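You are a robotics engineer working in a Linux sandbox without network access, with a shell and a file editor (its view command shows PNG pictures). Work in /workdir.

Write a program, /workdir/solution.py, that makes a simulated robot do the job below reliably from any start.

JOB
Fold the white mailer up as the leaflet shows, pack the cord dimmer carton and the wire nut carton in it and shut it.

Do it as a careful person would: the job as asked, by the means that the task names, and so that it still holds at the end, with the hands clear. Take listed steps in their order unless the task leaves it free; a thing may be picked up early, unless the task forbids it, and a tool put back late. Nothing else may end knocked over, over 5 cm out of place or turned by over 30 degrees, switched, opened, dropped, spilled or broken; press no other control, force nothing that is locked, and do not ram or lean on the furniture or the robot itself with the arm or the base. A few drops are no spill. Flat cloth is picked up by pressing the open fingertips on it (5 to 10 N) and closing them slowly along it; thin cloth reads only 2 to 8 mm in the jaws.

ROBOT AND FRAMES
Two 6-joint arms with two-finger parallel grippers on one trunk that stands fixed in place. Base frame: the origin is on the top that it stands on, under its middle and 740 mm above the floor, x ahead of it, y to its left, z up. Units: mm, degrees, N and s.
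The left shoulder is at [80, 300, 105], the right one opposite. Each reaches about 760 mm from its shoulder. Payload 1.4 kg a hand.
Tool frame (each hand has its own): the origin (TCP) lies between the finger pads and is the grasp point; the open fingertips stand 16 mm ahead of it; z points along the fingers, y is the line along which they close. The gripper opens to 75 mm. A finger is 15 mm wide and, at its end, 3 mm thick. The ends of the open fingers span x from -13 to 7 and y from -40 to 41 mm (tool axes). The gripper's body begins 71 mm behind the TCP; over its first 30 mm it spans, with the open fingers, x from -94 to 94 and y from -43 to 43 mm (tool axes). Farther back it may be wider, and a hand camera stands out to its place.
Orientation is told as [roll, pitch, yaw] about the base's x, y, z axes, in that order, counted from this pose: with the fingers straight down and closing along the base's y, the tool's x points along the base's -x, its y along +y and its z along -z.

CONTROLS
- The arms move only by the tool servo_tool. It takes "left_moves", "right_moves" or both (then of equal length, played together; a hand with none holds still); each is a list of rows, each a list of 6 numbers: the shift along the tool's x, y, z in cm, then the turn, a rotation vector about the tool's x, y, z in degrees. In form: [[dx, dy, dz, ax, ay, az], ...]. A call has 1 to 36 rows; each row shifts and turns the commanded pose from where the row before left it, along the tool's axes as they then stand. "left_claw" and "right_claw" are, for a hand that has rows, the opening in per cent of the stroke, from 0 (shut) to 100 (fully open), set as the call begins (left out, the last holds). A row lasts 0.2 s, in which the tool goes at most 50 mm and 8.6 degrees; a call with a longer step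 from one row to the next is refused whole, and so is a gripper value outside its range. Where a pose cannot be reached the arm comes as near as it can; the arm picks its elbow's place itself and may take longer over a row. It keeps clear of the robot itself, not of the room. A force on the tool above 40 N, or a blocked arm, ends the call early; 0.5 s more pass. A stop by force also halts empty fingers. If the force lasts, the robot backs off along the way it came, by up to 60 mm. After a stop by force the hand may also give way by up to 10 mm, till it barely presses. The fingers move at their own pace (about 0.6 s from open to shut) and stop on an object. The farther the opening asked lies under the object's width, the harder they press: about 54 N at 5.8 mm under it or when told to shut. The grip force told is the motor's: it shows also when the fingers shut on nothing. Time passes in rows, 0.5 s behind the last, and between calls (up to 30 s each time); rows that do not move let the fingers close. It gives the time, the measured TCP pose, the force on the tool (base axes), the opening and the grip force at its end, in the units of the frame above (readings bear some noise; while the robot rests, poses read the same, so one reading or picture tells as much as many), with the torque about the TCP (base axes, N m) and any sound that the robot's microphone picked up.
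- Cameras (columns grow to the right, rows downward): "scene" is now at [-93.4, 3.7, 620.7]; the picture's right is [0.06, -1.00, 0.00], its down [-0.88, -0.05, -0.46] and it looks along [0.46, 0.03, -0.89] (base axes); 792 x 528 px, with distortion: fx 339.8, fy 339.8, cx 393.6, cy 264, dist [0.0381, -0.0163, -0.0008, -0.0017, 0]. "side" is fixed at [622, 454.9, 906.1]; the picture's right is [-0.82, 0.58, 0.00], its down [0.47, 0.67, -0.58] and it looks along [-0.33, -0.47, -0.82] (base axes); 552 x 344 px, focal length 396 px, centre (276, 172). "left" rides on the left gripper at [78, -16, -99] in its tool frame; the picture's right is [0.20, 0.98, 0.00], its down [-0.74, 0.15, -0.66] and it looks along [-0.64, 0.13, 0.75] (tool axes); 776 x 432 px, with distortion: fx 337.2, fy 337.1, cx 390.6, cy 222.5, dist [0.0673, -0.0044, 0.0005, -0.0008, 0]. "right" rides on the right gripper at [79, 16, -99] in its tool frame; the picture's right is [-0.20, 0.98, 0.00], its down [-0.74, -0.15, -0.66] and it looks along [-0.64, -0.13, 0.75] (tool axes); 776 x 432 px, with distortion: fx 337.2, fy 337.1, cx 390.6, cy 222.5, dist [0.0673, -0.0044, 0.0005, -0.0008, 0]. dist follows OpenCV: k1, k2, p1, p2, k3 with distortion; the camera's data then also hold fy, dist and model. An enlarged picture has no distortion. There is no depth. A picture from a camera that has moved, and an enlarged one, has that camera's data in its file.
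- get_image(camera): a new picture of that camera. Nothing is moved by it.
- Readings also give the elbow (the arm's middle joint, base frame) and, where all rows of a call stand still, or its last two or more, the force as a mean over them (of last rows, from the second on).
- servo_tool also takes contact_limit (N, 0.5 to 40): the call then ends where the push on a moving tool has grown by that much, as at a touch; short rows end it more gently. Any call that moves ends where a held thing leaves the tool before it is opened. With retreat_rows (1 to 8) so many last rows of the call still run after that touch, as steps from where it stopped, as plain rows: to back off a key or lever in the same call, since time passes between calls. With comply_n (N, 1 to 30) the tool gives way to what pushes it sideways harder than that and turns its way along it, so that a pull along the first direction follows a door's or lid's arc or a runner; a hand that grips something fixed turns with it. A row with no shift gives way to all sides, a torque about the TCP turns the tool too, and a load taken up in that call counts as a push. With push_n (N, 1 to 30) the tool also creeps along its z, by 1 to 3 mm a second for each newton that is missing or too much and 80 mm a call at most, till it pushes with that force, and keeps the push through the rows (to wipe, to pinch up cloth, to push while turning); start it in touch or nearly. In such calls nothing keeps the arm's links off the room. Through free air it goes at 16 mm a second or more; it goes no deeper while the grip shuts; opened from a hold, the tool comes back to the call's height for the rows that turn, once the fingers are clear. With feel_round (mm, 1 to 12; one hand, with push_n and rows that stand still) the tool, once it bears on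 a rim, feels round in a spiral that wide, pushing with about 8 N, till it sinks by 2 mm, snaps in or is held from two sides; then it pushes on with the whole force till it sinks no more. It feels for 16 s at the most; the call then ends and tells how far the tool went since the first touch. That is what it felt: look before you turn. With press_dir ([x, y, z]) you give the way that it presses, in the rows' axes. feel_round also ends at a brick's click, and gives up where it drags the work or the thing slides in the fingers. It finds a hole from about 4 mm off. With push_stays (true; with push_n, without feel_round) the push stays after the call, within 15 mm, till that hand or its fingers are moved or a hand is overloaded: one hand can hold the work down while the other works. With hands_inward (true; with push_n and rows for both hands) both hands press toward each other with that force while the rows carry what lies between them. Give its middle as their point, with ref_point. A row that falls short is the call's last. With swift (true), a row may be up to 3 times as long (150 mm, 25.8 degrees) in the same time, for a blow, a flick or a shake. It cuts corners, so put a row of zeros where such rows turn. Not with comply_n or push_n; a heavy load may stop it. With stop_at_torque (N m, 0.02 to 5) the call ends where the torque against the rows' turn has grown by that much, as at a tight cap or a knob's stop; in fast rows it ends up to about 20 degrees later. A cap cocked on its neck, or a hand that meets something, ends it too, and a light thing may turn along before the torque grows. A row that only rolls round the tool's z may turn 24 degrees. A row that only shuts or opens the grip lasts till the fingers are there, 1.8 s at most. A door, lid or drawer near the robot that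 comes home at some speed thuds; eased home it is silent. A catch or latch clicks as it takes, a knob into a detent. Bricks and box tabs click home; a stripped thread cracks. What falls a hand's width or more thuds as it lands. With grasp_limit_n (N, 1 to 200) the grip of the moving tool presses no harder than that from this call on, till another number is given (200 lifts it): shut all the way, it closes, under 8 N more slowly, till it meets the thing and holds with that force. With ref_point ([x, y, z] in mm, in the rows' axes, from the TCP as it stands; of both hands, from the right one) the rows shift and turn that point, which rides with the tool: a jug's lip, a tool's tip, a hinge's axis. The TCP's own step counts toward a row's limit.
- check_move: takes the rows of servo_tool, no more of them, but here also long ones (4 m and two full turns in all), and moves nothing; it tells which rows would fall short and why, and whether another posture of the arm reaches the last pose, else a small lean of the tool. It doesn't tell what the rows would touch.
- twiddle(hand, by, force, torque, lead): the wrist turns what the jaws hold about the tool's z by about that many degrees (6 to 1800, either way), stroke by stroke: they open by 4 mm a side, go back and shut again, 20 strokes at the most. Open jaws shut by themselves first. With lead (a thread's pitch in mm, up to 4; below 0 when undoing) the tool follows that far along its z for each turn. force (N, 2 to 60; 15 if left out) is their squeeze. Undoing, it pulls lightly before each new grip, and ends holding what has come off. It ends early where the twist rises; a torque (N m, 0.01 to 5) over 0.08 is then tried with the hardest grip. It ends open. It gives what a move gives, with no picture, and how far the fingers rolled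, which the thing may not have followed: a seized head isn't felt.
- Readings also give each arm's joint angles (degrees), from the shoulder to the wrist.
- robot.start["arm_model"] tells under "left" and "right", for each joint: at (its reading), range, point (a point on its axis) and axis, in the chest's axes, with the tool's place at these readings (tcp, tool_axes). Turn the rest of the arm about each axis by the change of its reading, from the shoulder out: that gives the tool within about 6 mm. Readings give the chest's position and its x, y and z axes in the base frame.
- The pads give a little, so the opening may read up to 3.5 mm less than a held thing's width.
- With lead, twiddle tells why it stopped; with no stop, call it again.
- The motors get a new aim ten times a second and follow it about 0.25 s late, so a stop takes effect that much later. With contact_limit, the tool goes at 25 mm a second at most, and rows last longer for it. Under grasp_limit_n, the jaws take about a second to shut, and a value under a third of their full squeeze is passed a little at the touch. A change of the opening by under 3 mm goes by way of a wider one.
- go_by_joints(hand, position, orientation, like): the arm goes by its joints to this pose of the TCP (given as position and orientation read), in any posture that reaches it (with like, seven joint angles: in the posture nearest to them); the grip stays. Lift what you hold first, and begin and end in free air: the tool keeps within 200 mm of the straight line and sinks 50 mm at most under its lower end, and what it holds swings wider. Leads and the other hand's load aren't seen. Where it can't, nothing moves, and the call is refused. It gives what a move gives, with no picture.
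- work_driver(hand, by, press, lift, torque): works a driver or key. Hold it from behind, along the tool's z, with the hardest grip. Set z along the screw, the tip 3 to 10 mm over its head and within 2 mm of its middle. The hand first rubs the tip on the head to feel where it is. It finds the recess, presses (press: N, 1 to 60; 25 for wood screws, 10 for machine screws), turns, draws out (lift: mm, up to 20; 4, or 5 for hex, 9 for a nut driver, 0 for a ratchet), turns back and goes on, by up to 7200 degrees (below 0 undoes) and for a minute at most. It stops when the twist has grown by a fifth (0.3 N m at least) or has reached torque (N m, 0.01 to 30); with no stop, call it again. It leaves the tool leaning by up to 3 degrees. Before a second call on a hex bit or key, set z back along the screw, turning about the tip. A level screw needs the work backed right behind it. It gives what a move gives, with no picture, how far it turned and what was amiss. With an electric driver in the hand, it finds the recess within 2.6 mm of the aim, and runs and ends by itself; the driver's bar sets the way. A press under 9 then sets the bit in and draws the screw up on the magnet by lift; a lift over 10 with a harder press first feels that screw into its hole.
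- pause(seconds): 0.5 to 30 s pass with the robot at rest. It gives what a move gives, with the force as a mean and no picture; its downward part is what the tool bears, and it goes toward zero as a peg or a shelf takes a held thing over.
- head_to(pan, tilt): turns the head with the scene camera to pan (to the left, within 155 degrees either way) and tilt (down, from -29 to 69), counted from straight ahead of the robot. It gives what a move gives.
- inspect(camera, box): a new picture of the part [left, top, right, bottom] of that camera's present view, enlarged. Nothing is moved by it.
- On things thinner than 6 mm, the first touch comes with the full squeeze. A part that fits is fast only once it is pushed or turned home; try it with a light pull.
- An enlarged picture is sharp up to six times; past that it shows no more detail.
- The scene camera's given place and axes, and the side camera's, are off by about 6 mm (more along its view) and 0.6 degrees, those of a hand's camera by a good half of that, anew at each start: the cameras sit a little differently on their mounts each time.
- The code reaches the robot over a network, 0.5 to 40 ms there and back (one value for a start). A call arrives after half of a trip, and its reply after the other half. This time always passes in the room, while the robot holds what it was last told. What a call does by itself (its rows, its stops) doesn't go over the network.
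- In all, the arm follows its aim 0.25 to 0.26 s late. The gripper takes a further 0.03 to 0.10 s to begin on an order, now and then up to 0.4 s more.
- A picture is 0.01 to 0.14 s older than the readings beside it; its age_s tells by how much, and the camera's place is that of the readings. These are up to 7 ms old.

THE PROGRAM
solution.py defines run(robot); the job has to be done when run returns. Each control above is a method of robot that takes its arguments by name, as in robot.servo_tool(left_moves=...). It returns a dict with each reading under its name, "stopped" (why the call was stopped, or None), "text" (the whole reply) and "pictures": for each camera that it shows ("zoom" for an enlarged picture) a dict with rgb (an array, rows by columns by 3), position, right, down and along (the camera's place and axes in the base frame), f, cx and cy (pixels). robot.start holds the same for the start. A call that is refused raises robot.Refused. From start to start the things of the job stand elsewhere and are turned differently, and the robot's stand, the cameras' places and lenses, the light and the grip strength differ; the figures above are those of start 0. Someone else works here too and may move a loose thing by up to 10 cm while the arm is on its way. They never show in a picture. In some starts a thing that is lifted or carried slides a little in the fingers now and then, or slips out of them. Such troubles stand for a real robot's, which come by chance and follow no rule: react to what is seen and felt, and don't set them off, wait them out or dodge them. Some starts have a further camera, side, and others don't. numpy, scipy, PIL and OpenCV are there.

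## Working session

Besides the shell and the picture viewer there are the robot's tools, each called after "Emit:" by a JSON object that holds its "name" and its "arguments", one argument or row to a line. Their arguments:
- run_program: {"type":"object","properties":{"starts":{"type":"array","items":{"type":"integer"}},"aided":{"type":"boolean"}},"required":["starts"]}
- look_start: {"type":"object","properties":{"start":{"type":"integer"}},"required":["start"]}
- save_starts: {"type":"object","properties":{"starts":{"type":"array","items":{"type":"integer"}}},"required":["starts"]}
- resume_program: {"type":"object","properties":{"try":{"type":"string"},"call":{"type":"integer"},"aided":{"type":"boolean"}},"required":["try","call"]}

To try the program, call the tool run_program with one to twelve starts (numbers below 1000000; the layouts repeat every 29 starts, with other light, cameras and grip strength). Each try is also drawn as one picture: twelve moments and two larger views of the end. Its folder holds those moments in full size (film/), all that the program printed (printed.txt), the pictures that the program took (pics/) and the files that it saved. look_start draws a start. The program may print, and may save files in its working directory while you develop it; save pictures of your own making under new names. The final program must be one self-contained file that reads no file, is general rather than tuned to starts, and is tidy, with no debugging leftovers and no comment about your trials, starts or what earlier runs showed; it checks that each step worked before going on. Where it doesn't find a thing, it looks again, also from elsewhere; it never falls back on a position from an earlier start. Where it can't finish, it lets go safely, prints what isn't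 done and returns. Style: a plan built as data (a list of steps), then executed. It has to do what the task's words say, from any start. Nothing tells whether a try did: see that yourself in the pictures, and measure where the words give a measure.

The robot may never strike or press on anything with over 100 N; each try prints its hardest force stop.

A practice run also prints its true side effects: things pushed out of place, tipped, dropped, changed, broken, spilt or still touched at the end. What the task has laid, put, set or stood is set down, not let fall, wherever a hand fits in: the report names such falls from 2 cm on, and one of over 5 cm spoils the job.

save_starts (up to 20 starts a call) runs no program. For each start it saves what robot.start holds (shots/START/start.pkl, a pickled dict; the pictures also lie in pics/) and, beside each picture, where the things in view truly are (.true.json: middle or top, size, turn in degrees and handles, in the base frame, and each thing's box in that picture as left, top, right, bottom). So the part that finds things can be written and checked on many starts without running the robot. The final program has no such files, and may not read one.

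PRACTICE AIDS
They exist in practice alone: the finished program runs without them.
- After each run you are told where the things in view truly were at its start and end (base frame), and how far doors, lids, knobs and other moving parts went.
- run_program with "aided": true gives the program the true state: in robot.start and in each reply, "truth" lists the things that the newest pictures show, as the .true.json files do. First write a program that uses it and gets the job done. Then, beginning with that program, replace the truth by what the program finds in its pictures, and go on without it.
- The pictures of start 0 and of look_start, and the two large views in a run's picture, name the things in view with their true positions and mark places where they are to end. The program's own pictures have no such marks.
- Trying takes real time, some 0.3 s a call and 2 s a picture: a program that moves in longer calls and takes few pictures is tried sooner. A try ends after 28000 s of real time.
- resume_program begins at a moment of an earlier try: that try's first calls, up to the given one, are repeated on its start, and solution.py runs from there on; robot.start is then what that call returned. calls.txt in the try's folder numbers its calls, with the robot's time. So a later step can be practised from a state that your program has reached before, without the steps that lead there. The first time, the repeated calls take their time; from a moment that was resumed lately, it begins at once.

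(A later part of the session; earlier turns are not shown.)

```bash
cd /workdir && cat src/g_ready.py src/h_fold.py
```

```text
# ---------------------------------------------------------------- getting ready

WORK = flat(280, 0, 30)


def find_blank(job):
    for pan, tilt in ((0, 62), (35, 55), (-35, 55)):
        job.reply = job.robot.head_to(pan=pan, tilt=tilt)
        if job.find_box():
            break
    else:
        raise Trouble('the flat mailer is not seen')
    if gap(job.box, WORK)[0] > 340 or gap(job.box, WORK)[1] > 100:
        raise Stuck('the mailer does not lie where both hands can work on it')
    if pan:
        job.reply = job.robot.head_to(pan=0, tilt=62)
    for hand in SIDE:
        job.anchor(hand)
    job.park(45)
    job.view()


def calibrate(job, count):
    """Takes pictures of the blank until `count` from each hand agree, and fits the robot's errors to them."""
    calibration = job.calibration
    job.park(45)
    job.look()
    calibration.blanks.append([*job.box[:2, 3], yaw_of(job.box)])
    calibration.add(job.close_view())
    agree = calibration.solve()
    for hand in SIDE:
        kept, blank = len(calibration.sightings), flat(*calibration.blanks[-1])
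        for T in viewpoints(job.arm[hand], blank, count + 2 - agree[hand], len(calibration.blanks)):
            job.travel({hand: T})
            calibration.add(job.view(hand))
        job.park(45)
        job.box = blank
        job.look()
        if np.greater(gap(job.box, blank), (4, 1.2)).any():
            del calibration.sightings[kept:]
            raise Trouble('the mailer was moved')
        agree = calibration.solve()
    job.wide.pose = calibration.camera(*job.wide.sight)
    if min(agree[hand] for hand in SIDE) < 0.6 * count or not agree['scene']:
        raise Trouble('too few pictures agree')


def grasp(arm, place, anyhow=False):
    """How to take a carton across its width, and the room there is on its way to the box.
    Where there is no room for a straight grip, `anyhow` allows one that is off its middle, askew or leaning."""
    ways = itertools.product((0, -18, 18), (0, -30, 30), (0, -12, 12, -22, 22)) if anyhow else [(0, 0, 0)]
    options = []
    for (shift, skew, lean), s in itertools.product(ways, (1, -1)):
        T = place @ flat(shift, 0, skew) @ tool((0, 0, 5), s * X, (lean, 0))
        room = min(arm.room(T), arm.room(raised(T, 55)))
        if room > 0 and not (shift or skew):
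            way = arm.along(raised(T, 25), sided(arm.hand, tool((290, 260, 30), Y)))
            room = min(room, 8 + min(map(arm.room, way)))
        options.append((min(room, 10) + room / 1000 - (abs(shift) + abs(skew) + abs(lean)) / 6, T, room))
    return max(options, key=lambda option: option[0])[1:]


def take(job, name, place, anyhow=False):
    """Grips a carton, after a look from close by. Gives the hand and its pose against the carton."""
    hand = 'left' if place[1, 3] > 0 else 'right'
    for _ in range(4):
        grip = inv(place) @ grasp(job.arm[hand], place, anyhow)[0]
        job.reach({hand: raised(place @ grip, 55)}, {hand: 75}, grasp_limit_n=200)
        seen = job.spot(job.view(hand), name, place, 130)
        if seen is None:
            raise Trouble('the %s is gone' % name)
        seen = min(seen, seen @ HALF_TURN, key=lambda T: gap(place, T)[1])
        there, place = np.less(gap(place, seen), (20, 15)).all(), seen
        if there:
            job.go(hand, raised(place @ grip, 35), place @ grip, mm=20)
            job.grip(hand, 0, 22)
            if -5 < job.width(hand) - CARTONS[name].size[1] < (22 if anyhow else 5):
                return hand, grip
            break
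    raise Trouble('the %s is not in the fingers' % name)


def carry(job, hand, name, rise, goal):
    """Lifts the carton a little and carries it, close over the table, to the goal."""
    lifted = raised(job.goal(hand), rise)
    if not job.play({hand: line(job.goal(hand), lifted) + job.arm[hand].along(lifted, goal)}, carrying=True):
        raise Trouble('the %s slipped' % name)


def needed_room(job):
    """For each cell of the table's map, how far it is from where the blank or a hand will pass."""
    free = np.ones(job.table.shape, 'u1')
    for K in [job.box] + line(job.box, WORK, 15, 4):
        for points, _ in card_faces({}):
            cv2.fillConvexPoly(free, map_cells(apply(K, points)), 0)
    cv2.circle(free, map_cells((300, 0)).tolist(), 228 // MAP_STEP, 0, -1)
    cv2.rectangle(free, *map_cells([(255, -355), (400, 355)]).tolist(), 0, -1)
    return cv2.distanceTransform(free, cv2.DIST_L2, 5) * MAP_STEP


def clear_away(job, name):
    """Moves a carton aside if it lies in the way of the folding, or where it cannot be taken upright."""
    def least(distances, place):
        return distances[tuple(np.clip(map_cells(apply(place, outline)), 0, len(distances) - 1).T[::-1])].min()

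    length, width, _ = CARTONS[name].size
    outline = block(np.linspace(-length, length, 5) / 2, np.linspace(-width, width, 3) / 2, [0])
    needed, place = needed_room(job), job.find_carton(name)
    arm = job.arm['left' if place[1, 3] > 0 else 'right']
    if least(needed, place) > 12 and grasp(arm, place)[1] > 6:
        return
    job.park(0)
    job.view()
    bare = job.table.astype('u1')
    cv2.circle(bare, map_cells(place[:3, 3]).tolist(), int(length / 2 + 25) // MAP_STEP, 1, -1)
    bare = cv2.distanceTransform(bare, cv2.DIST_L2, 5) * MAP_STEP
    spots = []
    for x, y, yaw in itertools.product(range(-30, 320, 15), range(120, 560, 15), range(0, 180, 30)):
        spot = flat(x, y * SIDE[arm.hand], yaw)
        merit = min(least(needed, spot), 35) + min(least(bare, spot), 35) - gap(place, spot)[0] / 20
        if least(needed, spot) > 15 and least(bare, spot) > 12:
            spots.append((merit, spot))
    hand, grip = take(job, name, place, True)
    goals = (spot @ K @ grip for _, spot in sorted(spots, key=lambda s: -s[0])[:400] if grasp(arm, spot)[1] > 12
             for K in (np.eye(4), HALF_TURN))
    goal = next((T for T in goals if arm.room(T) > 5 and min(map(arm.room, arm.along(job.goal(hand), T))) > -8), None)
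    if goal is None:
        raise Trouble('there is no free place for the %s' % name)
    carry(job, hand, name, 16, raised(goal, 16))
    job.go(hand, raised(goal, -1), mm=8, carrying=True)
    job.grip(hand, 75)
    job.go(hand, raised(goal, 55))


def press_points(job, path):
    """For both hands, a pose on the blank that has room all along its path."""
    stages, options = path[::max(1, len(path) // 3)] + path[-1:], {}
    for hand, arm in job.arm.items():
        options[hand] = []
        for point, spin in itertools.product(((0, 118), (0, 180), (82, 108), (85, 55), (-85, 108), (-85, 55), (-170, 55)),
                                             range(0, 360, 30)):
            T = sided(hand, tool((*point, 3), toward(spin)))
            room = min(arm.room(P) for P in [K @ T for K in stages] + [raised(K @ T, 50) for K in (path[0], path[-1])])
            if room > 0 and (path[-1] @ T)[0, 3] < 345:
                options[hand].append((min(room, 25) - abs(spin - 180) / 40 - abs(point[0]) / 40, T))
    pairs = [(a + b, {'left': A, 'right': B}) for (a, A), (b, B) in itertools.product(*options.values())
             if cdist(apply(A, HAND), apply(B, HAND)).min() > 100 and gap(A, B)[0] > 200]
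    if not pairs:
        raise Trouble('the hands cannot both reach the blank')
    return max(pairs, key=lambda pair: pair[0])[1]


def draw_blank(job):
    """Draws the blank under both hands' fingertips to where it is folded."""
    for _ in range(3):
        job.look()
        if np.less(gap(job.box, WORK), (14, 5)).all():
            return
        path = [job.box] + line(job.box, WORK, 12, 3)
        holds = press_points(job, path)
        job.reach({h: raised(job.box @ T, 50) for h, T in holds.items()}, {h: 30 for h in SIDE})
        job.confirm()
        job.go_both({h: raised(job.box @ T, -3.5) for h, T in holds.items()}, mm=20)
        job.steer({h: [raised(K @ T, -3.5) for K in path[1:]] for h, T in holds.items()}, (1, 1, 0))
        job.go_both({h: raised(WORK @ T, -3.5) for h, T in holds.items()})
        job.go_both({h: raised(WORK @ T, 50) for h, T in holds.items()})
        job.box = WORK
        job.park(45)
    raise Trouble('the blank does not follow the fingers')


# ---------------------------------------------------------------- front wall and back wall

CREASE = np.array([51.5, 0, 1.5])
CORNER_GRIP = pointing((86.5, 66, 1.5), toward(30), toward(120))
MIDDLE_GRIP = pointing((86.5, -25, 1.5), toward(0), toward(-90))
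TURNED = flat(285, 0, 180)


def front_wall(angle):
    return folded({'front': angle})['front']


def pinch(job, hand, what):
    job.grip(hand, 0)
    if not 1 < job.width(hand) < 4.5:
        raise Trouble('the %s is not in the fingers' % what)


def release(job, hand, width=30, back=60):
    job.grip(hand, width, rows=2)
    job.go(hand, backed(job.goal(hand), back))


def break_front_edge(job):
    """Squeezes the flat front wall between crease and edge and rolls it up, so that its edge stays off the table."""
    def at(angle, width, depth, x=44):
        return job.box @ tool((x, 40, 3 - depth), Y, (-angle, 0), (1, -width / 2, 16))

    job.reach({'left': at(-2.5, 75, -50)}, {'left': 75})
    job.confirm()
    job.go('left', at(-2.5, 75, -8), at(-2.5, 75, 0), at(-2.5, 75, 14))
    job.grip('left', 45, 13, 1)
    width = job.width('left')
    x = apply(inv(job.box) @ job.now('left'), (1, -width / 2, 16))[0]
    if width < 55:
        raise Trouble('the finger missed the edge of the front wall')
    job.go('left', at(13, width, 14, x), deg=3)
    job.wait(5)
    job.go('left', at(6.5, job.width('left'), 12, x), deg=4)
    job.go('left', at(6.5, 75, 10, x), width=75, grasp_limit_n=200)
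    job.go('left', at(5, 75, -2, x), at(0, 75, -50, x))


def take_front_wall(job):
    """Wedges a finger under the front wall, pinches it and folds it up, while the other hand holds the blank."""
    def wedge(x, z):
        return job.box @ placed((x, 70, z), (front_wall(40) @ CORNER_GRIP)[:3, :3], (7, 18, 16))

    def wall(angle):
        return job.box @ front_wall(angle) @ CORNER_GRIP

    hold, first = job.box @ placed((-175, -110, 3), leaning(240, 8, 150)), max(job.angles['front'], 40)
    if job.angles['front'] < 25:
        job.reach({'right': raised(hold, 50), 'left': wedge(126, 40)}, {'right': 10, 'left': 30})
        job.confirm()
        job.go_both({'right': raised(hold, -8), 'left': wedge(124, -0.5)})
        job.go('left', wedge(106, -0.5), mm=5)
    else:
        job.reach({'left': backed(wall(first), 45)}, {'left': 50})
        job.confirm()
    job.go('left', wall(first), mm=6)
    pinch(job, 'left', 'front wall')
    job.play({'left': [raised(wall(a), -4) for a in np.linspace(first + 5, 80, 6)]})
    if job.angles['front'] < 25:
        job.go('right', raised(hold, 60))
    return inv(job.box @ front_wall(80)) @ job.now('left')


def raise_walls(job):
    """With the back wall held flat, swings the floor over onto it by the front wall, and back again."""
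    def carrying(box, swing, angle, slide=0):
        return box @ pose(apply(turn(CREASE * [-1, 1, 1], -Y, swing), CREASE) - CREASE + slide * X) @ front_wall(angle) @ grip

    def wall_at(swing):
        return np.interp(swing, (0, 50, 85, 120, 141), (80, 72, 76, 98, 114))

    def swung(swing, strut, push, slide):
        force = job.box[:3, :3] @ rot(-Y, swing) @ (-strut, 0, push)
        return job.arm['left'].loaded(carrying(job.box, swing, wall_at(swing), slide), force, apply(inv(grip), CREASE + 60 * Y))

    grip = take_front_wall(job)
    job.play({'left': [carrying(K, 0, 80) for K in line(job.box, flat(322, -5, -4), 12, 4)]})
    job.box = level(job.now('left') @ inv(carrying(np.eye(4), 0, 80)))
    hold = job.box @ placed((-94, -64, 3), leaning(221, 40, 292))
    job.travel({'right': raised(hold, 60)}, {'right': 0})
    job.go('right', hold)
    job.go('right', job.arm['right'].loaded(hold, -18 * Z))
    job.play({'left': [swung(a, 4 + a / 60, 1 + a / 50, -6) for a in np.linspace(6, 117, 19)]})
    job.go('right', hold, backed(hold, 55), pose((0, -45, 125)) @ backed(hold, 55), parked('right'))
    job.play({'left': [swung(a, 5, 4, -4) for a in np.linspace(122, 141, 4)]})
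    job.wait(9)
    job.play({'left': [swung(a, 5, 1, 4) for a in np.linspace(135, 100, 6)]
              + [swung(a, 5, -1.5, 8) for a in np.linspace(95, 55, 8)]})
    shift = untwist(inv(job.box) @ flat(305, -10, 0))
    job.play({'left': [carrying(job.box @ twist(shift * k / 9), a, wall_at(a)) for k, a in enumerate(np.linspace(48, 0, 9), 1)]})
    job.box = job.box @ twist(shift)
    job.play({'left': [raised(carrying(job.box, 0, a), -4) for a in np.linspace(85, 120, 6)]})
    job.wait(7)
    job.go('left', carrying(job.box, 0, 75))
    release(job, 'left', 40, 50)


def slide_box(job, hand, grip, path, look=True):
    """Pinches the front wall and slides the box along the path."""
    T = job.box @ front_wall(job.angles['front']) @ grip
    job.reach({hand: backed(T, 50)}, {hand: 40})
    if look:
        job.confirm()
    job.go(hand, T)
    pinch(job, hand, 'front wall')
    grip = inv(job.box) @ job.now(hand)
    job.play({hand: [K @ grip for K in path]})
    job.box = level(job.now(hand) @ inv(grip))
    release(job, hand, 40, 60)


def turn_box(job):
    """Turns the box so that its front wall faces the robot; also brings it back if it has strayed."""
    far = -60 < yaw_of(job.box) < 100
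    if far:
        slide_box(job, 'left', CORNER_GRIP, line(job.box, flat(300, 0, 116), 12, 7.2))
    if np.greater(gap(job.box, TURNED), (16, 5)).any():
        slide_box(job, 'left', MIDDLE_GRIP, line(job.box, TURNED, 12, 6), not far)


# ---------------------------------------------------------------- ears
# From here on, poses are given for the left hand at the turned box; Job.on mirrors them for the right one.

def panel(name, angles):
    return HALF_TURN @ folded(angles)[name]


@contextmanager
def side_held(job, hand, approach, width):
    """Holds the flat side panel down with the other hand, while this one begins at `approach`."""
    other = OTHER[hand]
    hold = job.on(other, placed((0, 180, 3), leaning(90, 20, 90)))
    job.reach({other: backed(hold, 70), hand: approach}, {other: 66, hand: width})
    job.confirm()
    job.go(other, hold)
    job.go(other, job.arm[other].loaded(hold, -22 * Z))
    yield
    job.go(other, hold, backed(hold, 70))


def stand_front_wall(job):
    """Pushes the front wall far inward, so that it springs back to upright."""
    def at(angle, off=0):
        F = panel('front', {'front': angle})
        R = leaning(150, np.interp(angle, (70, 120), (34, 16)), 95)
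        return job.on('left', poking(apply(F, (103.5, -35, -off)), F[:3, 2], R))

    first = job.angles['front']
    with side_held(job, 'left', raised(at(first, 18), 50), 0):
        job.go('left', at(first, 18), *[at(a) for a in np.linspace(first, 140, 9)])
        for force, angle in ((12, 146), (20, 150)):
            inward = (job.box @ front_wall(angle))[:3, 2]
            job.go('left', job.arm['left'].loaded(at(angle), force * unit(inward - 0.5 * Z)))
        job.wait(11)
        job.go('left', *[at(a) for a in np.linspace(142, 85, 7)], at(85, 12), raised(at(85, 12), 50))


def fold_back_ear(job, hand):
    """Pushes the ear round low down, where the wall does not give way."""
    def at(angle, off=0):
        F = panel('left back ear', {'back': job.angles['back'], 'left back ear': angle})
        u = np.clip((angle - 15) / 130, 0, 1)
        R = leaning(*[np.interp(angle, (10, 65, 145), v) for v in ((93, 120, 172), (56, 54, 36), (182, 215, 90))])
        point = apply(F, (-63.5 - 8 * u, u - 123, 0)) - off * unit(F[:3, 2] * [1, 1, 0])
        return job.on(hand, poking(point, F[:3, 2], R))

    first = job.angles[hand + ' back ear']
    with side_held(job, hand, backed(at(first, 24), 60), 0):
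        job.go(hand, at(first, 24))
        job.go(hand, *[at(a) for a in np.linspace(first, 135, 16)], mm=9, deg=8.4)
        job.wait(9)
        job.go(hand, *[at(a) for a in np.linspace(127, 110, 4)], deg=8.4)
        job.go(hand, raised(at(110), 75))


def fold_front_ear(job, hand):
    """Pinches the ear and folds it far round."""
    def at(angle):
        grip = pointing((85.5, -118, 1.5), toward(-8), toward(82))
        F = panel('left front ear', {'front': min(job.angles['front'], 85), 'left front ear': angle})
        return job.on(hand, F @ turn(apply(grip, TIP), -X, max(18 - angle, 0)) @ grip)

    first = job.angles[hand + ' front ear']
    with side_held(job, hand, backed(at(first), 60), 48):
        job.go(hand, at(first))
        job.play({hand: [at(a) for a in np.linspace(first, max(first, 18), 7)]}, {hand: 0})
        job.play({hand: [at(a) for a in np.linspace(max(first, 18) + 7, 149, 17)]})
        job.wait(8)
        job.go(hand, *[at(a) for a in np.linspace(142, 115, 5)])
        release(job, hand, 26)


# ---------------------------------------------------------------- side walls
# The worker's knots: how far out and how high its inner fingertip is, its lean outward and toward the robot, its x.

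RAISE = [(194, 25, 55, 5, -12), (183, 50, 55, 10, -12), (167, 75, 52, 15, -12), (150, 93, 48, 20, -12),
         (131, 106, 42, 25, -12), (110, 113, 36, 28, -12), (88, 116, 30, 30, -12), (68, 112, 24, 32, -12)]
OVER = [(54, 102, 20, 35, -8), (46, 86, 17, 37, -4), (46, 68, 15, 38, 0)]
DOWN = [(44, 54, 10, 40, 4), (42, 40, 5, 41, 8), (41, 22, 0, 41, 9)]


def roll_side(job, hand):
    """Raises a side panel, rolls it over the ears and squeezes its tab into the slot.
    The other hand, on the lid, tips the box to let a finger under, then holds it down with the back wall upright."""
    def worker(out, z, lean_out, lean_in, x, width=0):
        return job.on(hand, placed((x, out, z), rot(X, -lean_out) @ leaning(180, lean_in, 180), (1, -width / 2, 16)))

    def holder(angle):
        return job.on(other, panel('back', {'back': angle}) @ pointing((-156.5, -66, 1.5), toward(250), toward(340)))

    def on_top(z):
        return job.on(hand, placed((0, 84, z), leaning(180, 18, 90), (1.5, 0, 16)))

    other, lean = OTHER[hand], job.angles['back']
    near, upright = backed(holder(lean), 68), holder(max(lean, 84))
    tipped = job.on(hand, turn((0, -88, 0), X, 5)) @ inv(job.on(hand, np.eye(4))) @ upright
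    job.reach({other: turn(apply(near, TIP), Z, 10 * SIDE[other]) @ near, hand: worker(250, 60, 55, 0, -12)},
              {other: 50, hand: 0})
    job.confirm()
    job.go_both({other: holder(lean), hand: worker(240, 6, 55, 0, -12)})
    pinch(job, other, 'lid')
    job.go(other, upright, raised(tipped, 3))
    job.go(hand, worker(197, 5, 55, 0, -12), mm=10)
    job.go(other, upright, job.arm[other].loaded(upright, -18 * Z), mm=10)
    job.go(hand, *[worker(*k) for k in RAISE], mm=12)
    job.go(hand, worker(*RAISE[-1], 50), width=50, mm=9)
    job.go(hand, *[worker(*k, 50) for k in OVER], mm=12)
    job.go(other, job.arm[other].loaded(holder(91), -12 * Z + 2.5 * job.box[:3, 0]))
    job.go(hand, *[worker(*k, 50) for k in DOWN], mm=12)
    job.go(hand, worker(59, 20, 0, 41, 9, 32), width=32, mm=8)
    job.go(hand, worker(80, 21, 0, 39, 9, 10), width=0)
    job.grip(hand, 0, 8, 2)
    job.go(hand, worker(80, 10, 0, 39, 9, 10), mm=3)
    job.go(hand, worker(80, 14, 0, 39, 9, 10), width=30, grasp_limit_n=200)
    job.go(hand, backed(job.goal(hand), 80))
    job.go(hand, on_top(100), width=0)
    job.go(hand, on_top(69), on_top(66), job.arm[hand].loaded(on_top(66), -22 * Z))
    job.go(other, holder(90), holder(83), mm=6)
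    job.grip(other, 44)
    job.go(other, backed(holder(85), 73))
    job.go(hand, on_top(66), on_top(100))
```

```bash
cd /workdir && cat src/i_shut.py src/j_plan.py dev/h.py dev/truth.py dev/L.py
```

```text
# ---------------------------------------------------------------- packing

def pack(job, name):
    """Carries a carton low over the table, lifts it over the side wall and sets it down inside."""
    hand, _ = take(job, name, job.find_carton(name))
    level_z = CARTONS[name].level
    inside, over, beside, low = (job.on(hand, tool(point, Y)) for point in (
        (-2, 0, level_z + 5), (-12, 0, 87), (-12, 250, 87), (-12, 250, 30)))
    carry(job, hand, name, 25, low)
    job.confirm()
    if not job.go(hand, beside, over, raised(inside, 45 - level_z), carrying=True):
        raise Trouble('the %s slipped' % name)
    job.go(hand, raised(inside, -1), mm=12, carrying=True)
    job.grip(hand, job.width(hand) + 6)
    job.go(hand, raised(inside, 45 - level_z), over, beside)


# ---------------------------------------------------------------- the lid

def fold_wings(job):
    """Creases both wings, each hand holding the lid for the other, then squeezes them flat against the lid."""
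    def wing(hand, angle):
        F = panel('left wing', {'back': lean, 'left wing': angle})
        return job.on(hand, F @ pointing((-172.5, -105, 1.5), toward(237), toward(327)))

    def astride(hand, y):
        return job.on(hand, panel('back', {'back': lean}) @ pointing((-172.5, -y, 1.5), toward(252), toward(342)))

    def both(poses, width=None):
        job.play({h: poses(h) for h in SIDE}, None if width is None else dict.fromkeys(SIDE, width))

    lean = job.angles['back']
    job.reach({h: backed(wing(h, 0), 45) for h in SIDE}, dict.fromkeys(SIDE, 36))
    job.confirm()
    job.go_both({h: wing(h, 0) for h in SIDE})
    both(lambda h: [wing(h, 0)] * 3, 0)
    both(lambda h: [wing(h, a) for a in np.linspace(6, 45, 7)])
    for hand in SIDE:
        job.play({hand: [wing(hand, a) for a in np.linspace(52, 107, 9)]})
        job.wait(6)
        job.play({hand: [wing(hand, a) for a in np.linspace(100, 45, 9)]})
    job.go_both({h: wing(h, 52) for h in SIDE})
    both(lambda h: [wing(h, 52)] * 2, 30)
    job.go_both({h: backed(wing(h, 52), 50) for h in SIDE})
    job.travel({h: astride(h, 135) for h in SIDE}, dict.fromkeys(SIDE, 75))
    job.go_both({h: astride(h, 52) for h in SIDE}, mm=10)
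    both(lambda h: [astride(h, 52)] * 3, 0)
    both(lambda h: line(astride(h, 52), astride(h, 135), 10), 22)


@contextmanager
def wall_held(job, approach, width):
    """Holds the box down by its right side wall, while the left hand begins at `approach`."""
    def at(y, z):
        return job.on('right', placed((0, y, z), leaning(90, 35, 180), (1.5, 1.5, 16)))

    job.reach({'right': at(111, 95), 'left': approach}, {'right': 0, 'left': width})
    job.confirm()
    job.go('right', at(86, 70), at(86, 66))
    job.go('right', job.arm['right'].loaded(at(86, 66), -24 * Z))
    yield
    job.go('right', at(86, 66), at(111, 95))


def fold_flap(job):
    """Bends the lid's crease once and folds the flap only so far that it stays springy and holds the lid."""
    def at(lid, flap):
        F = panel('flap', {'back': job.angles['back'], 'lid': lid, 'flap': flap})
        return job.on('left', F @ pointing((-245.6, -48, 1.5), toward(240), toward(330)))

    first = at(job.angles['lid'], job.angles['flap'])
    with wall_held(job, backed(first, 50), 36):
        job.go('left', first)
        pinch(job, 'left', 'flap')
        job.go('left', at(15, 3), at(30, 8), deg=5)
        job.go('left', at(28, 28), at(18, 50), at(8, 70), at(3, 85), deg=6)
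        job.go('left', at(5, 60), at(9, 42))
        release(job, 'left', 30, 50)


TUCK = ((14, 46, 27), (25, 60, 22), (35, 80, 20), (45, 95, 17), (55, 104, 17), (64, 108, 17), (71, 104, 17))


def shut_lid(job):
    """Draws the lid down by its flap, tucks the flap in behind the front wall and presses the lid home."""
    def on_flap(lid, flap, tilt, along=36, off=0):
        F = panel('flap', {'back': job.angles['back'], 'lid': lid, 'flap': flap})
        return job.on('left', placed(apply(F, (-213.6 - along, -35, -off)), leaning(180, tilt, 90), (1, -25, 16)))

    def on_lid(lid, tilt):
        F = panel('lid', {'back': job.angles['back'], 'lid': lid})
        return job.on('left', placed(apply(F, (-174.5, -35, 0)), leaning(180, tilt, 90), (1, 25, 16)))

    behind = on_flap(job.angles['lid'], job.angles['flap'], 35, 40, 16)
    with wall_held(job, pose(-100 * job.box[:3, 1]) @ behind, 50):
        job.go('left', behind)
        for knot in ((job.angles['lid'], job.angles['flap'], 32),) + TUCK:
            job.go('left', on_flap(*knot), mm=9)
            if gap(job.now('left'), on_flap(*knot))[0] > 16:
                raise Trouble('the lid catches')
        job.go('left', on_lid(71, 17), on_lid(76, 5), on_lid(85, -3), on_lid(96, -5), mm=6)
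        job.go('left', job.arm['left'].loaded(on_lid(96, -5), -8 * Z, (1, 25, 16)))
        job.wait(9)
        job.go('left', on_lid(96, -5), raised(on_lid(96, -5), 25), mm=5)
        job.go('left', raised(on_lid(96, 10), 60))


# ---------------------------------------------------------------- the plan

# `creases` tells for each crease that the step changes its expected angle and the least one that will do.
Step = namedtuple('Step', 'what action arguments creases', defaults=((), {}))
PLAN = [
    Step('find the flat mailer', find_blank),
    Step('check the arms against the cameras', calibrate, (5,)),
    *[Step('make room by the ' + name, clear_away, (name,)) for name in CARTONS],
    Step('draw the blank between the hands', draw_blank),
    Step('check the arms at the place of work', calibrate, (12,)),
    Step('break the crease of the front wall', break_front_edge, (), {'front': (5, 2)}),
    Step('raise the front wall and the back wall', raise_walls, (), {'front': (68, 50), 'back': (69, 58)}),
    Step('turn the box round', turn_box, (), {'front': (70, 50), 'back': (69, 58)}),
    Step('stand the front wall upright', stand_front_wall, (),
         {'front': (88, 83), 'left front ear': (-15, -40), 'right front ear': (-15, -40)}),
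    *[Step('fold the %s %s ear in' % (hand, wall), action, (hand,), {'%s %s ear' % (hand, wall): (87, 81)})
      for hand in SIDE for wall, action in (('back', fold_back_ear), ('front', fold_front_ear))],
    *[Step('roll the %s side wall in' % hand, roll_side, (hand,),
           {hand + ' outer': (90, 82), hand + ' top': (90, 75), hand + ' inner': (89, 75), 'back': (84, 78)}) for hand in SIDE],
    *[Step('pack the ' + name, pack, (name,)) for name in CARTONS],
    Step('fold the wings of the lid', fold_wings, (), {'left wing': (92, 85), 'right wing': (92, 85)}),
    Step('fold the flap', fold_flap, (), {'lid': (5, -5), 'flap': (40, 25)}),
    Step('shut the lid', shut_lid, (), {'lid': (92, 80), 'flap': (88, 70), 'back': (91, 80)})]
ATTEMPTS = 3


def perform(job, step):
    """Does one step and sees that it worked; after a trouble it lets go, looks again and begins it anew."""
    for attempt in range(1, ATTEMPTS + 1):
        try:
            step.action(job, *step.arguments)
            if step.creases:
                job.park()
                job.look({crease: expected for crease, (expected, _) in step.creases.items()})
            for crease, (_, least) in step.creases.items():
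                if job.angles[crease] < least:
                    raise Trouble('the %s stands at only %.0f degrees' % (crease, job.angles[crease]))
            return
        except (Trouble, job.robot.Refused) as trouble:
            if attempt == ATTEMPTS:
                raise Stuck(trouble)
            print('%s: %s; trying again' % (step.what, trouble))
            job.withdraw()
            job.look({crease: job.angles[crease] for crease in step.creases})


def run(robot):
    job = Job(robot)
    for number, step in enumerate(PLAN):
        try:
            perform(job, step)
        except (Stuck, Trouble, robot.Refused) as trouble:
            print('Stopped: %s.\nNot done: %s.' % (trouble, '; '.join(s.what for s in PLAN[number:])))
            return
    print('The mailer is folded, packed and shut.')


# ======== development harness ========
import pickle, glob, os, time, traceback
np.set_printoptions(precision=1, suppress=True, linewidth=200)
USE_TRUTH = False
STOP_AFTER = None
os.makedirs('views', exist_ok=True)
_f = open('log.txt', 'w', buffering=1); _S = dict(n=0, step='', truth={}, K=np.eye(4), job=None)
def log(*a): print(*a, file=_f)
def short(n): return ''.join(w[:2] for w in n.split())
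def tname(n): return n[13:].replace(' wall top', ' top').replace('lid wing', 'wing').replace(' wall', '').replace('tuck ', '')
def tangles(): return {tname(n): t['now'] for n, t in _S['truth'].items() if 'now' in t and n.startswith('white mailer')}
def tbox():
    t = _S['truth'].get('white mailer'); return t and flat(t['centre'][0], t['centre'][1], t['yaw'] - 90)
def tstr():
    t = _S['truth'].get('white mailer')
    if not t: return ''
    return 'M(%d %d %d %d t%d) ' % (*t['centre'], t['yaw'] - 90, t['tilt']) + ' '.join('%s=%.0f' % (short(n), a) for n, a in tangles().items() if abs(a) > 2.5 and abs(a - _S.get('shown', {}).get(n, 0)) > 2)
class Spy:
    def __init__(s, robot): s.r, s.start, s.Refused = robot, robot.start, robot.Refused; s.note(robot.start)
    def note(s, r):
        for t in r.get('truth') or []:
            o = _S['truth'].get(t['name'])
            if o and 'size' in t and 'centre' in t and 'inside' not in t['name'] and np.linalg.norm(np.subtract(o['centre'], t['centre'])) > 12 and t['name'] != 'white mailer': log('   MOVED', t['name'], o['centre'], t['centre'], t.get('yaw'), t.get('tilt'))
            _S['truth'][t['name']] = t
    def __getattr__(s, n):
        def f(**k):
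            r = getattr(s.r, n)(**k); s.note(r); _S['last'] = r
            if n in ('servo_tool', 'go_by_joints', 'pause'):
                fr = [x for x in traceback.extract_stack()[:-1] if x.name not in ('go', 'travel', 'go_both', 'grip', 'play', 'reach', 'steer', 'wait', 'both', 'pinch', 'release', '__enter__', '__exit__')][-1]
                _S['pend'] = (fr.name, fr.line[:46], [h for h in SIDE if h + '_moves' in k or k.get('hand') == h], n)
                t = ' | '.join(l for l in r['text'].split('\n') if l and not l.startswith(('t:', 'left_', 'right_', 'chest', 'head', 'truth')) and 'joints allow' not in l)[:300]
                if t: log('   TEXT', t)
            return r
        return f
def after(self):
    if 'pend' not in _S: return
    name, src, hands, n = _S.pop('pend'); o = '%6.1f %-46s' % (self.reply['t'], src if n != 'go_by_joints' else 'ANCHOR')
    for h in hands:
        B = inv(self.box); T, C = B @ self.now(h), B @ self.goal(h)
        o += ' %s %s lag%s F%.0f w%.1f' % (h[0], apply(T, TIP).round().astype(int), (apply(T, TIP) - apply(C, TIP)).round().astype(int), np.linalg.norm(self.reply[h + '_ft_force']), self.width(h))
    log(o, tstr()); _S['shown'] = {**_S.get('shown', {}), **{n: a for n, a in tangles().items() if abs(a - _S.get('shown', {}).get(n, 0)) > 2}}
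def wrap(cls, name):
    old = getattr(cls, name)
    def f(self, *a, **k):
        try: return old(self, *a, **k)
        finally: after(self)
    setattr(cls, name, f)
for _n in ('play', 'wait', 'anchor'): wrap(Rig, _n)
def keep(job, view, tag, **more):
    _S['n'] += 1
    pickle.dump(dict(picture=view.lens, reply={k: v for k, v in job.reply.items() if k not in ('pictures', 'truth')}, camera=view.sight[0], pose=view.pose, truth=dict(_S['truth']), K=_S['K'], box=job.box, angles=dict(job.angles), step=_S['step'], **more), open('views/%03d_%s.pkl' % (_S['n'], tag), 'wb'))
def verdict(job, tag):
    T = tbox(); o = '  %s box(%.1f %.1f %.1f)' % (tag, *job.box[:2, 3], yaw_of(job.box))
    if T is not None:
        d = untwist(inv(_S['K'] @ T) @ job.box); A = tangles()
        o += ' err(%.1f %.1f %.1f) ' % tuple(d[[0, 1, 5]]) + ' '.join('%s=%.0f/%.0f' % (short(n), job.angles[n], a) for n, a in A.items() if abs(job.angles[n] - a) > 2.5)
    else: o += ' '.join(' %s=%.0f' % (short(n), a) for n, a in job.angles.items() if abs(a) > 2)
    log(o)
_look, _cv, _confirm, _spot = Job.look, Job.close_view, Job.confirm, Job.spot
def cv(self, *a, **k):
    v = _cv(self, *a, **k); keep(self, v, _S.get('why', 'x'), expected=_S.get('expected')); return v
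def look(self, expected=(), *a, **k):
    _S['why'], _S['expected'] = 'look', dict(expected); c = time.process_time()
    if USE_TRUTH and (self.angles or expected):
        self.view(); old = self.box, Counter(self.angles); dict.update(self.angles, expected); self.close_view(); self.angles = Counter({n: a for n, a in tangles().items() if abs(a) > 1}); self.box = _S['K'] @ tbox(); r = None
    else:
        r = _look(self, expected, *a, **k)
    if not any(self.angles.values()) and tbox() is not None: _S['K'] = self.box @ inv(tbox())
    verdict(self, 'LOOK cpu%.1f' % (time.process_time() - c)); return r
def confirm(self, *a, **k):
    _S['why'], _S['expected'] = 'confirm', None
    if USE_TRUTH:
        self.close_view()
        if np.greater(gap(_S['K'] @ tbox(), self.box), (9, 4)).any(): raise Trouble('the mailer was moved')
    else: return _confirm(self, *a, **k)
def spot(self, view, name, guess, radius):
    P = _spot(self, view, name, guess, radius); t = _S['truth'].get(name); keep(self, view, 'spot', name=name, guess=guess)
    log('  SPOT', view.sight[0], name[:4], None if P is None else (P[:3, 3].round(), round(yaw_of(P))), t and ((_S['K'] @ pose(t['centre']))[:3, 3].round(), t['yaw'])); return P
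Job.look, Job.close_view, Job.confirm, Job.spot = look, cv, confirm, spot
_solve = Calibration.solve
def solve(self):
    r = _solve(self); log('  CAL', dict(r), 'of', dict(Counter(s[0][0] for s in self.sightings)), 'scene', self.scene, *[self.arms[h].errors[0] for h in SIDE]); return r
Calibration.solve = solve
_perform = perform
def perform(job, step, *a):
    k = PLAN.index(step); _S['step'] = step.what
    if k < _S.get('first', 0): return
    if STOP_AFTER is not None and k > STOP_AFTER: raise Stuck('dev stop')
    state = {n: v for n, v in job.__dict__.items() if n not in ('robot', 'reply', 'wide')}
    pickle.dump((k, job.reply['t'], job.reply['left_position'], job.reply['right_position']), open('views/key_%02d.pkl' % k, 'wb'))
    pickle.dump((_S['K'], {h: job.arm[h].errors for h in SIDE}, job.calibration.scene, job.calibration.sightings, job.calibration.blanks, {n: v for n, v in state.items() if n not in ('arm', 'calibration')}), open('views/state_%02d.pkl' % k, 'wb'))
    log('STEP %d %s t=%.1f' % (k, step.what, job.reply['t'])); _S['shown'] = {}
    try: return _perform(job, step, *a)
    except Exception as e: log('  EXC', repr(e), traceback.format_exc()[-700:] if not isinstance(e, (Stuck, Trouble)) else ''); raise
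_print = print
def print(*a, **k):
    if 'file' not in k: _print('  SAY', *a, file=_f)
    _print(*a, **k)
_init = Job.__init__
def init(self, robot):
    _init(self, Spy(robot)); r = robot.start
    if r['t'] > 0:
        for f in sorted(glob.glob('/workdir/runs/*/views/key_*.pkl'), reverse=True):
            k, t, L, R = pickle.load(open(f, 'rb'))
            if -0.3 < r['t'] - t < 6 and np.allclose(L, r['left_position'], atol=.6) and np.allclose(R, r['right_position'], atol=.6) and k == _S.setdefault('first', k):
                _S['K'], E, self.calibration.scene, self.calibration.sightings, self.calibration.blanks, st = pickle.load(open(f.replace('key_', 'state_'), 'rb'))
                for h in SIDE: self.arm[h].errors = E[h]
                self.__dict__.update(st); self.view(); log('restored', f); break
        else: raise SystemExit('no state')
Job.__init__ = init
USE_TRUTH = True
import pickle,json,glob,time,os
for f in sorted(glob.glob('/workdir/src/[a-j]_*.py')): exec(open(f).read())
np.set_printoptions(precision=2,suppress=True,linewidth=200)
def stack(M,ang): return np.array([M@F for F in folded(ang).values()])
def overlay(view,camera,frames,good=None,sc=1):
    im=view.rgb[...,::-1].astype('u1').copy(); im[view.free<.5]//=2
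    im=cv2.resize(im,None,fx=sc,fy=sc)
    panel,points,out=open_rims(camera[:3,3],frames); uv=view.project(each(frames[panel],points),camera)
    for p in uv: cv2.circle(im,tuple(((p+.5)*sc*16-8).astype(int)),16,(0,0,255),-1,shift=4)
    return im
def montage(ims,n):
    H=max(i.shape[0] for i in ims);W=max(i.shape[1] for i in ims)
    ims=[np.pad(i,((0,H-i.shape[0]),(0,W-i.shape[1]),(0,0))) for i in ims]
    while len(ims)%n: ims.append(ims[0]*0)
    cv2.imwrite('/workdir/pics/t.png',np.vstack([np.hstack(ims[k:k+n]) for k in range(0,len(ims),n)]))
def truth(i):
    T={}
    for c in ('scene','side','left','right'):
        try:
            for t in json.load(open('/workdir/shots/%d/pics/000_%s.true.json'%(i,c)))['things']: T[t['name']]=t
        except Exception: pass
    return T
```

```bash
cd /workdir && grep -v 'stops so far' runs/065_start0/log.txt | cut -c1-230 | awk '/^STEP 19/{p=1} p' | head -150
```

```text
STEP 19 fold the flap t=628.9
 631.8 try: return old(self, *a, **k)                 l [-67 -91 219] lag[ 1  0 -1] F1 w35.6 r [ -1 110  95] lag[ 0  0 -1] F1 w0.0 M(287 6 2 -178 t0) lein=88 rifrea=89 leto=91 lefrea=89 leou=90 riin=87 rito=92 riou=90 fr=86 lebaea
 632.9 try: return old(self, *a, **k)                 r [ 0 83 68] lag[ 1 -2  1] F3 w0.0 M(287 6 2 -178 t0) 
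 633.9 try: return old(self, *a, **k)                 r [ 1 86 63] lag[  4 -31  25] F23 w0.0 M(287 6 2 -178 t0) riin=84 rito=95
 634.8 try: return old(self, *a, **k)                 l [-65 -49 195] lag[ 2 -1  0] F1 w35.6 M(287 6 2 -178 t0) 
 636.1 try: return old(self, *a, **k)                 l [-65 -49 195] lag[ 1 -1  0] F1 w2.2 M(287 6 2 -178 t0) 
 638.2 try: return old(self, *a, **k)                 l [  4 -48 183] lag[-1  0  2] F3 w2.2 M(287 6 2 -178 t0) ba=91 li=19 fl=14
 640.7 try: return old(self, *a, **k)                 l [-25 -47 168] lag[2 1 1] F5 w2.2 M(287 6 3 -178 t1) ba=85 li=6 fl=83
 642.4 try: return old(self, *a, **k)                 l [-24 -48 185] lag[ 1  0 -1] F1 w2.2 M(287 6 2 -178 t0) li=10 fl=42
 643.5 try: return old(self, *a, **k)                 l [-24 -48 185] lag[1 0 0] F1 w30.2 M(287 6 2 -178 t0) li=6 fl=40
 644.5 try: return old(self, *a, **k)                 l [ -8 -93 203] lag[-1 -2  0] F1 w30.2 M(287 6 2 -178 t0) 
 645.8 try: return old(self, *a, **k)                 r [  0 109  95] lag[ 1 -1 -1] F1 w0.0 M(287 6 2 -178 t0) 
 648.6 try: return old(self, *a, **k)                 l [   7 -294  150] lag[ 2 -1  0] F1 w30.2 r [ 29 304 150] lag[-1 -2  0] F1 w0.0 M(287 6 2 -178 t0) 
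  LOOK cpu0.1 box(287.0 7.5 -177.6) err(0.0 0.0 0.0) 
STEP 20 shut the lid t=648.6
 651.5 try: return old(self, *a, **k)                 l [ -60 -134  218] lag[ 1  1 -1] F1 w50.1 r [  1 111  95] lag[ 1  2 -1] F1 w0.0 M(287 6 2 -178 t0) lein=90 rifrea=89 leto=90 lefrea=89 leou=90 riin=85 rito=94 riou=90 fr=86 leb
 652.7 try: return old(self, *a, **k)                 r [ 1 84 67] lag[1 0 1] F2 w0.0 M(287 6 2 -178 t0) 
 653.6 try: return old(self, *a, **k)                 r [ 1 87 63] lag[  4 -31  26] F22 w0.0 M(287 6 2 -178 t0) 
 654.9 try: return old(self, *a, **k)                 l [-60 -37 219] lag[ 1 -2  0] F2 w50.1 M(287 6 2 -178 t0) 
 655.8 try: return old(self, *a, **k)                 l [-53 -35 206] lag[-1  0  1] F1 w50.1 M(287 6 2 -178 t0) 
 656.9 try: return old(self, *a, **k)                 l [-36 -35 197] lag[-3  0  2] F2 w50.1 M(287 6 2 -178 t0) li=12 fl=46
 658.3 try: return old(self, *a, **k)                 l [-13 -36 177] lag[-3 -1  3] F3 w50.1 M(287 6 2 -178 t0) ba=91 li=18 fl=61
 659.6 try: return old(self, *a, **k)                 l [  7 -36 147] lag[ 2 -1  0] F5 w50.1 M(287 6 2 -178 t0) li=33 fl=79
 660.7 try: return old(self, *a, **k)                 l [ 18 -37 122] lag[ 8 -2 -1] F4 w50.4 M(287 6 2 -178 t0) li=46 fl=86
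 661.8 try: return old(self, *a, **k)                 l [ 22 -37 102] lag[10 -2 -1] F4 w50.4 M(287 6 2 -178 t0) li=57 fl=94
 662.7 try: return old(self, *a, **k)                 l [ 26 -37  86] lag[12 -2 -1] F6 w50.4 M(287 6 2 -178 t0) fr=89 li=66 fl=92
 663.6 try: return old(self, *a, **k)                 l [ 28 -37  75] lag[10 -2 -1] F6 w50.7 M(287 6 2 -178 t0) fr=91 li=76 fl=84
 665.8 try: return old(self, *a, **k)                 l [ 32 -37  72] lag[ 3 -2  5] F12 w49.8 M(287 6 2 -178 t0) li=88 fl=38
 666.5 try: return old(self, *a, **k)                 l [ 32 -37  71] lag[ 3 -6  9] F16 w49.8 M(287 6 2 -178 t0) fl=32
 676.0 try: return old(self, *a, **k)                 M(287 6 2 -178 t0) 
 677.9 try: return old(self, *a, **k)                 l [ 29 -37  92] lag[ 1 -2  0] F2 w50.1 M(287 6 2 -178 t0) li=71 fl=40
 679.0 try: return old(self, *a, **k)                 l [ 29 -36 119] lag[ 1 -1 -1] F1 w50.1 M(287 6 2 -178 t0) li=59
 680.3 try: return old(self, *a, **k)                 r [  0 109  94] lag[ 0 -1 -2] F1 w0.0 M(287 6 2 -178 t0) 
 683.2 try: return old(self, *a, **k)                 l [   4 -295  150] lag[ 0 -2  0] F1 w50.1 r [ 30 305 149] lag[ 1 -1 -1] F1 w0.0 M(288 7 2 -179 t0) 
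  LOOK cpu0.1 box(288.0 8.5 -178.6) err(0.0 0.0 0.0) 
  SAY shut the lid: the lid stands at only 59 degrees; trying again
  LOOK cpu0.1 box(288.0 8.5 -178.6) err(0.0 0.0 0.0) 
 686.2 try: return old(self, *a, **k)                 l [  58 -138  136] lag[ 0 -3 -1] F1 w50.1 r [  1 110  94] lag[ 1  0 -2] F1 w0.0 M(288 7 2 -179 t0) li=54
 687.3 try: return old(self, *a, **k)                 r [ 1 83 68] lag[ 2 -2  1] F5 w0.0 M(288 7 2 -179 t0) 
 688.3 try: return old(self, *a, **k)                 r [ 1 88 63] lag[  3 -30  26] F22 w0.0 M(288 7 2 -179 t0) 
 689.6 try: return old(self, *a, **k)                 l [ 59 -36 136] lag[ 1 -1 -1] F2 w50.1 M(288 7 2 -179 t0) fl=43
 690.5 try: return old(self, *a, **k)                 l [ 52 -37 121] lag[ 1 -2  0] F2 w50.1 M(288 7 2 -179 t0) li=57 fl=53
 693.2 try: return old(self, *a, **k)                 l [-16 -36 190] lag[ 0 -1  0] F1 w50.1 M(288 7 2 -179 t0) li=54 fl=50
 694.5 try: return old(self, *a, **k)                 l [  6 -36 167] lag[-1 -1  0] F1 w50.1 M(288 7 2 -179 t0) 
 695.9 try: return old(self, *a, **k)                 l [ 18 -36 138] lag[ 0 -1 -1] F1 w50.1 M(288 7 2 -179 t0) 
 697.0 try: return old(self, *a, **k)                 l [ 26 -37 113] lag[ 5 -2  0] F2 w50.1 M(288 7 2 -179 t0) li=64
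 698.1 try: return old(self, *a, **k)                 l [ 28 -38  91] lag[ 6 -3 -2] F2 w50.4 M(288 7 2 -179 t0) li=78
 699.0 try: return old(self, *a, **k)                 l [ 28 -38  76] lag[ 6 -3 -2] F4 w50.4 M(288 7 2 -179 t0) li=87
 699.9 try: return old(self, *a, **k)                 l [ 32 -39  68] lag[ 8 -4  2] F9 w50.1 M(288 7 2 -179 t0) fl=63
 702.2 try: return old(self, *a, **k)                 l [ 36 -38  70] lag[ 2 -3  9] F20 w49.8 M(288 7 2 -179 t0) fl=33
 703.1 try: return old(self, *a, **k)                 l [ 37 -39  67] lag[ 2 -9 11] F25 w49.8 M(288 7 2 -179 t0) fl=28
 712.6 try: return old(self, *a, **k)                 M(288 7 2 -179 t0) 
 714.8 try: return old(self, *a, **k)                 l [ 36 -37  85] lag[ 1 -2 -1] F1 w50.1 M(288 7 2 -179 t0) li=75 fl=38
 715.9 try: return old(self, *a, **k)                 l [ 35 -37 113] lag[ 1 -2 -1] F1 w50.1 M(288 7 2 -179 t0) li=61 fl=40
 717.2 try: return old(self, *a, **k)                 r [  1 111  94] lag[ 1  1 -2] F1 w0.0 M(288 7 2 -179 t0) 
 720.0 try: return old(self, *a, **k)                 l [  11 -293  150] lag[ 0 -2  0] F1 w50.1 r [ 26 306 150] lag[ 1 -2  0] F1 w0.0 M(289 10 2 -181 t0) 
  LOOK cpu0.1 box(289.0 11.5 179.4) err(0.0 0.0 0.0) 
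  SAY shut the lid: the lid stands at only 61 degrees; trying again
  LOOK cpu0.1 box(289.0 11.5 179.4) err(0.0 0.0 0.0) 
 723.1 try: return old(self, *a, **k)                 l [  58 -138  136] lag[ 1 -3 -1] F1 w50.1 r [  0 111  95] lag[ 1  1 -1] F1 w0.0 M(289 10 2 -181 t0) li=54
 724.4 try: return old(self, *a, **k)                 r [ 0 84 67] lag[ 1 -1  1] F5 w0.0 M(289 10 2 -181 t0) 
 725.3 try: return old(self, *a, **k)                 r [ 1 87 63] lag[  3 -32  26] F23 w0.0 M(289 10 2 -181 t0) 
 726.6 try: return old(self, *a, **k)                 l [ 58 -35 135] lag[ 1  0 -1] F2 w50.1 M(289 10 2 -181 t0) 
 727.5 try: return old(self, *a, **k)                 l [ 51 -36 120] lag[ 1 -1  0] F1 w50.1 M(289 10 2 -181 t0) fl=54
 730.4 try: return old(self, *a, **k)                 l [-21 -37 191] lag[-1 -2  0] F1 w50.1 M(289 10 2 -181 t0) fl=50
 731.8 try: return old(self, *a, **k)                 l [  3 -36 169] lag[ 0 -1  0] F1 w50.1 M(289 10 2 -181 t0) 
 733.1 try: return old(self, *a, **k)                 l [ 14 -37 140] lag[-1 -2  0] F3 w50.1 M(289 10 2 -181 t0) 
 734.2 try: return old(self, *a, **k)                 l [ 22 -36 116] lag[ 3 -1  0] F2 w50.1 M(289 10 2 -181 t0) li=62
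 735.4 try: return old(self, *a, **k)                 l [ 25 -37  94] lag[ 5 -2 -1] F3 w50.4 M(289 10 2 -181 t0) li=77
 736.3 try: return old(self, *a, **k)                 l [ 26 -37  79] lag[ 6 -2 -1] F4 w50.4 M(289 10 2 -181 t0) li=86
 737.2 try: return old(self, *a, **k)                 l [ 26 -37  75] lag[ 4 -2  6] F21 w50.1 M(289 10 2 -181 t0) 
 739.4 try: return old(self, *a, **k)                 l [ 34 -37  70] lag[ 1 -2  8] F19 w49.8 M(289 10 2 -181 t0) li=90 fl=24
 740.1 try: return old(self, *a, **k)                 l [ 34 -37  68] lag[ 0 -7 10] F23 w49.8 M(289 10 2 -181 t0) fl=16
 749.6 try: return old(self, *a, **k)                 M(289 10 2 -181 t0) 
 751.7 try: return old(self, *a, **k)                 l [ 32 -37  87] lag[-1 -2  0] F1 w50.1 M(289 10 2 -181 t0) li=79 fl=20
 752.8 try: return old(self, *a, **k)                 l [ 32 -37 115] lag[-1 -2 -1] F2 w50.1 M(289 10 2 -181 t0) li=68
 754.1 try: return old(self, *a, **k)                 r [ -1 110  94] lag[ 0  0 -2] F1 w0.0 M(289 10 2 -181 t0) 
 757.0 try: return old(self, *a, **k)                 l [  20 -291  150] lag[-2 -2  0] F1 w50.1 r [ 16 310 150] lag[ 0 -2  0] F1 w0.0 M(289 11 2 -182 t0) 
  LOOK cpu0.1 box(289.0 12.5 178.4) err(0.0 0.0 0.0) 
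  EXC Stuck(Trouble('the lid stands at only 68 degrees')) 
  SAY Stopped: the lid stands at only 68 degrees.
Not done: shut the lid.
```

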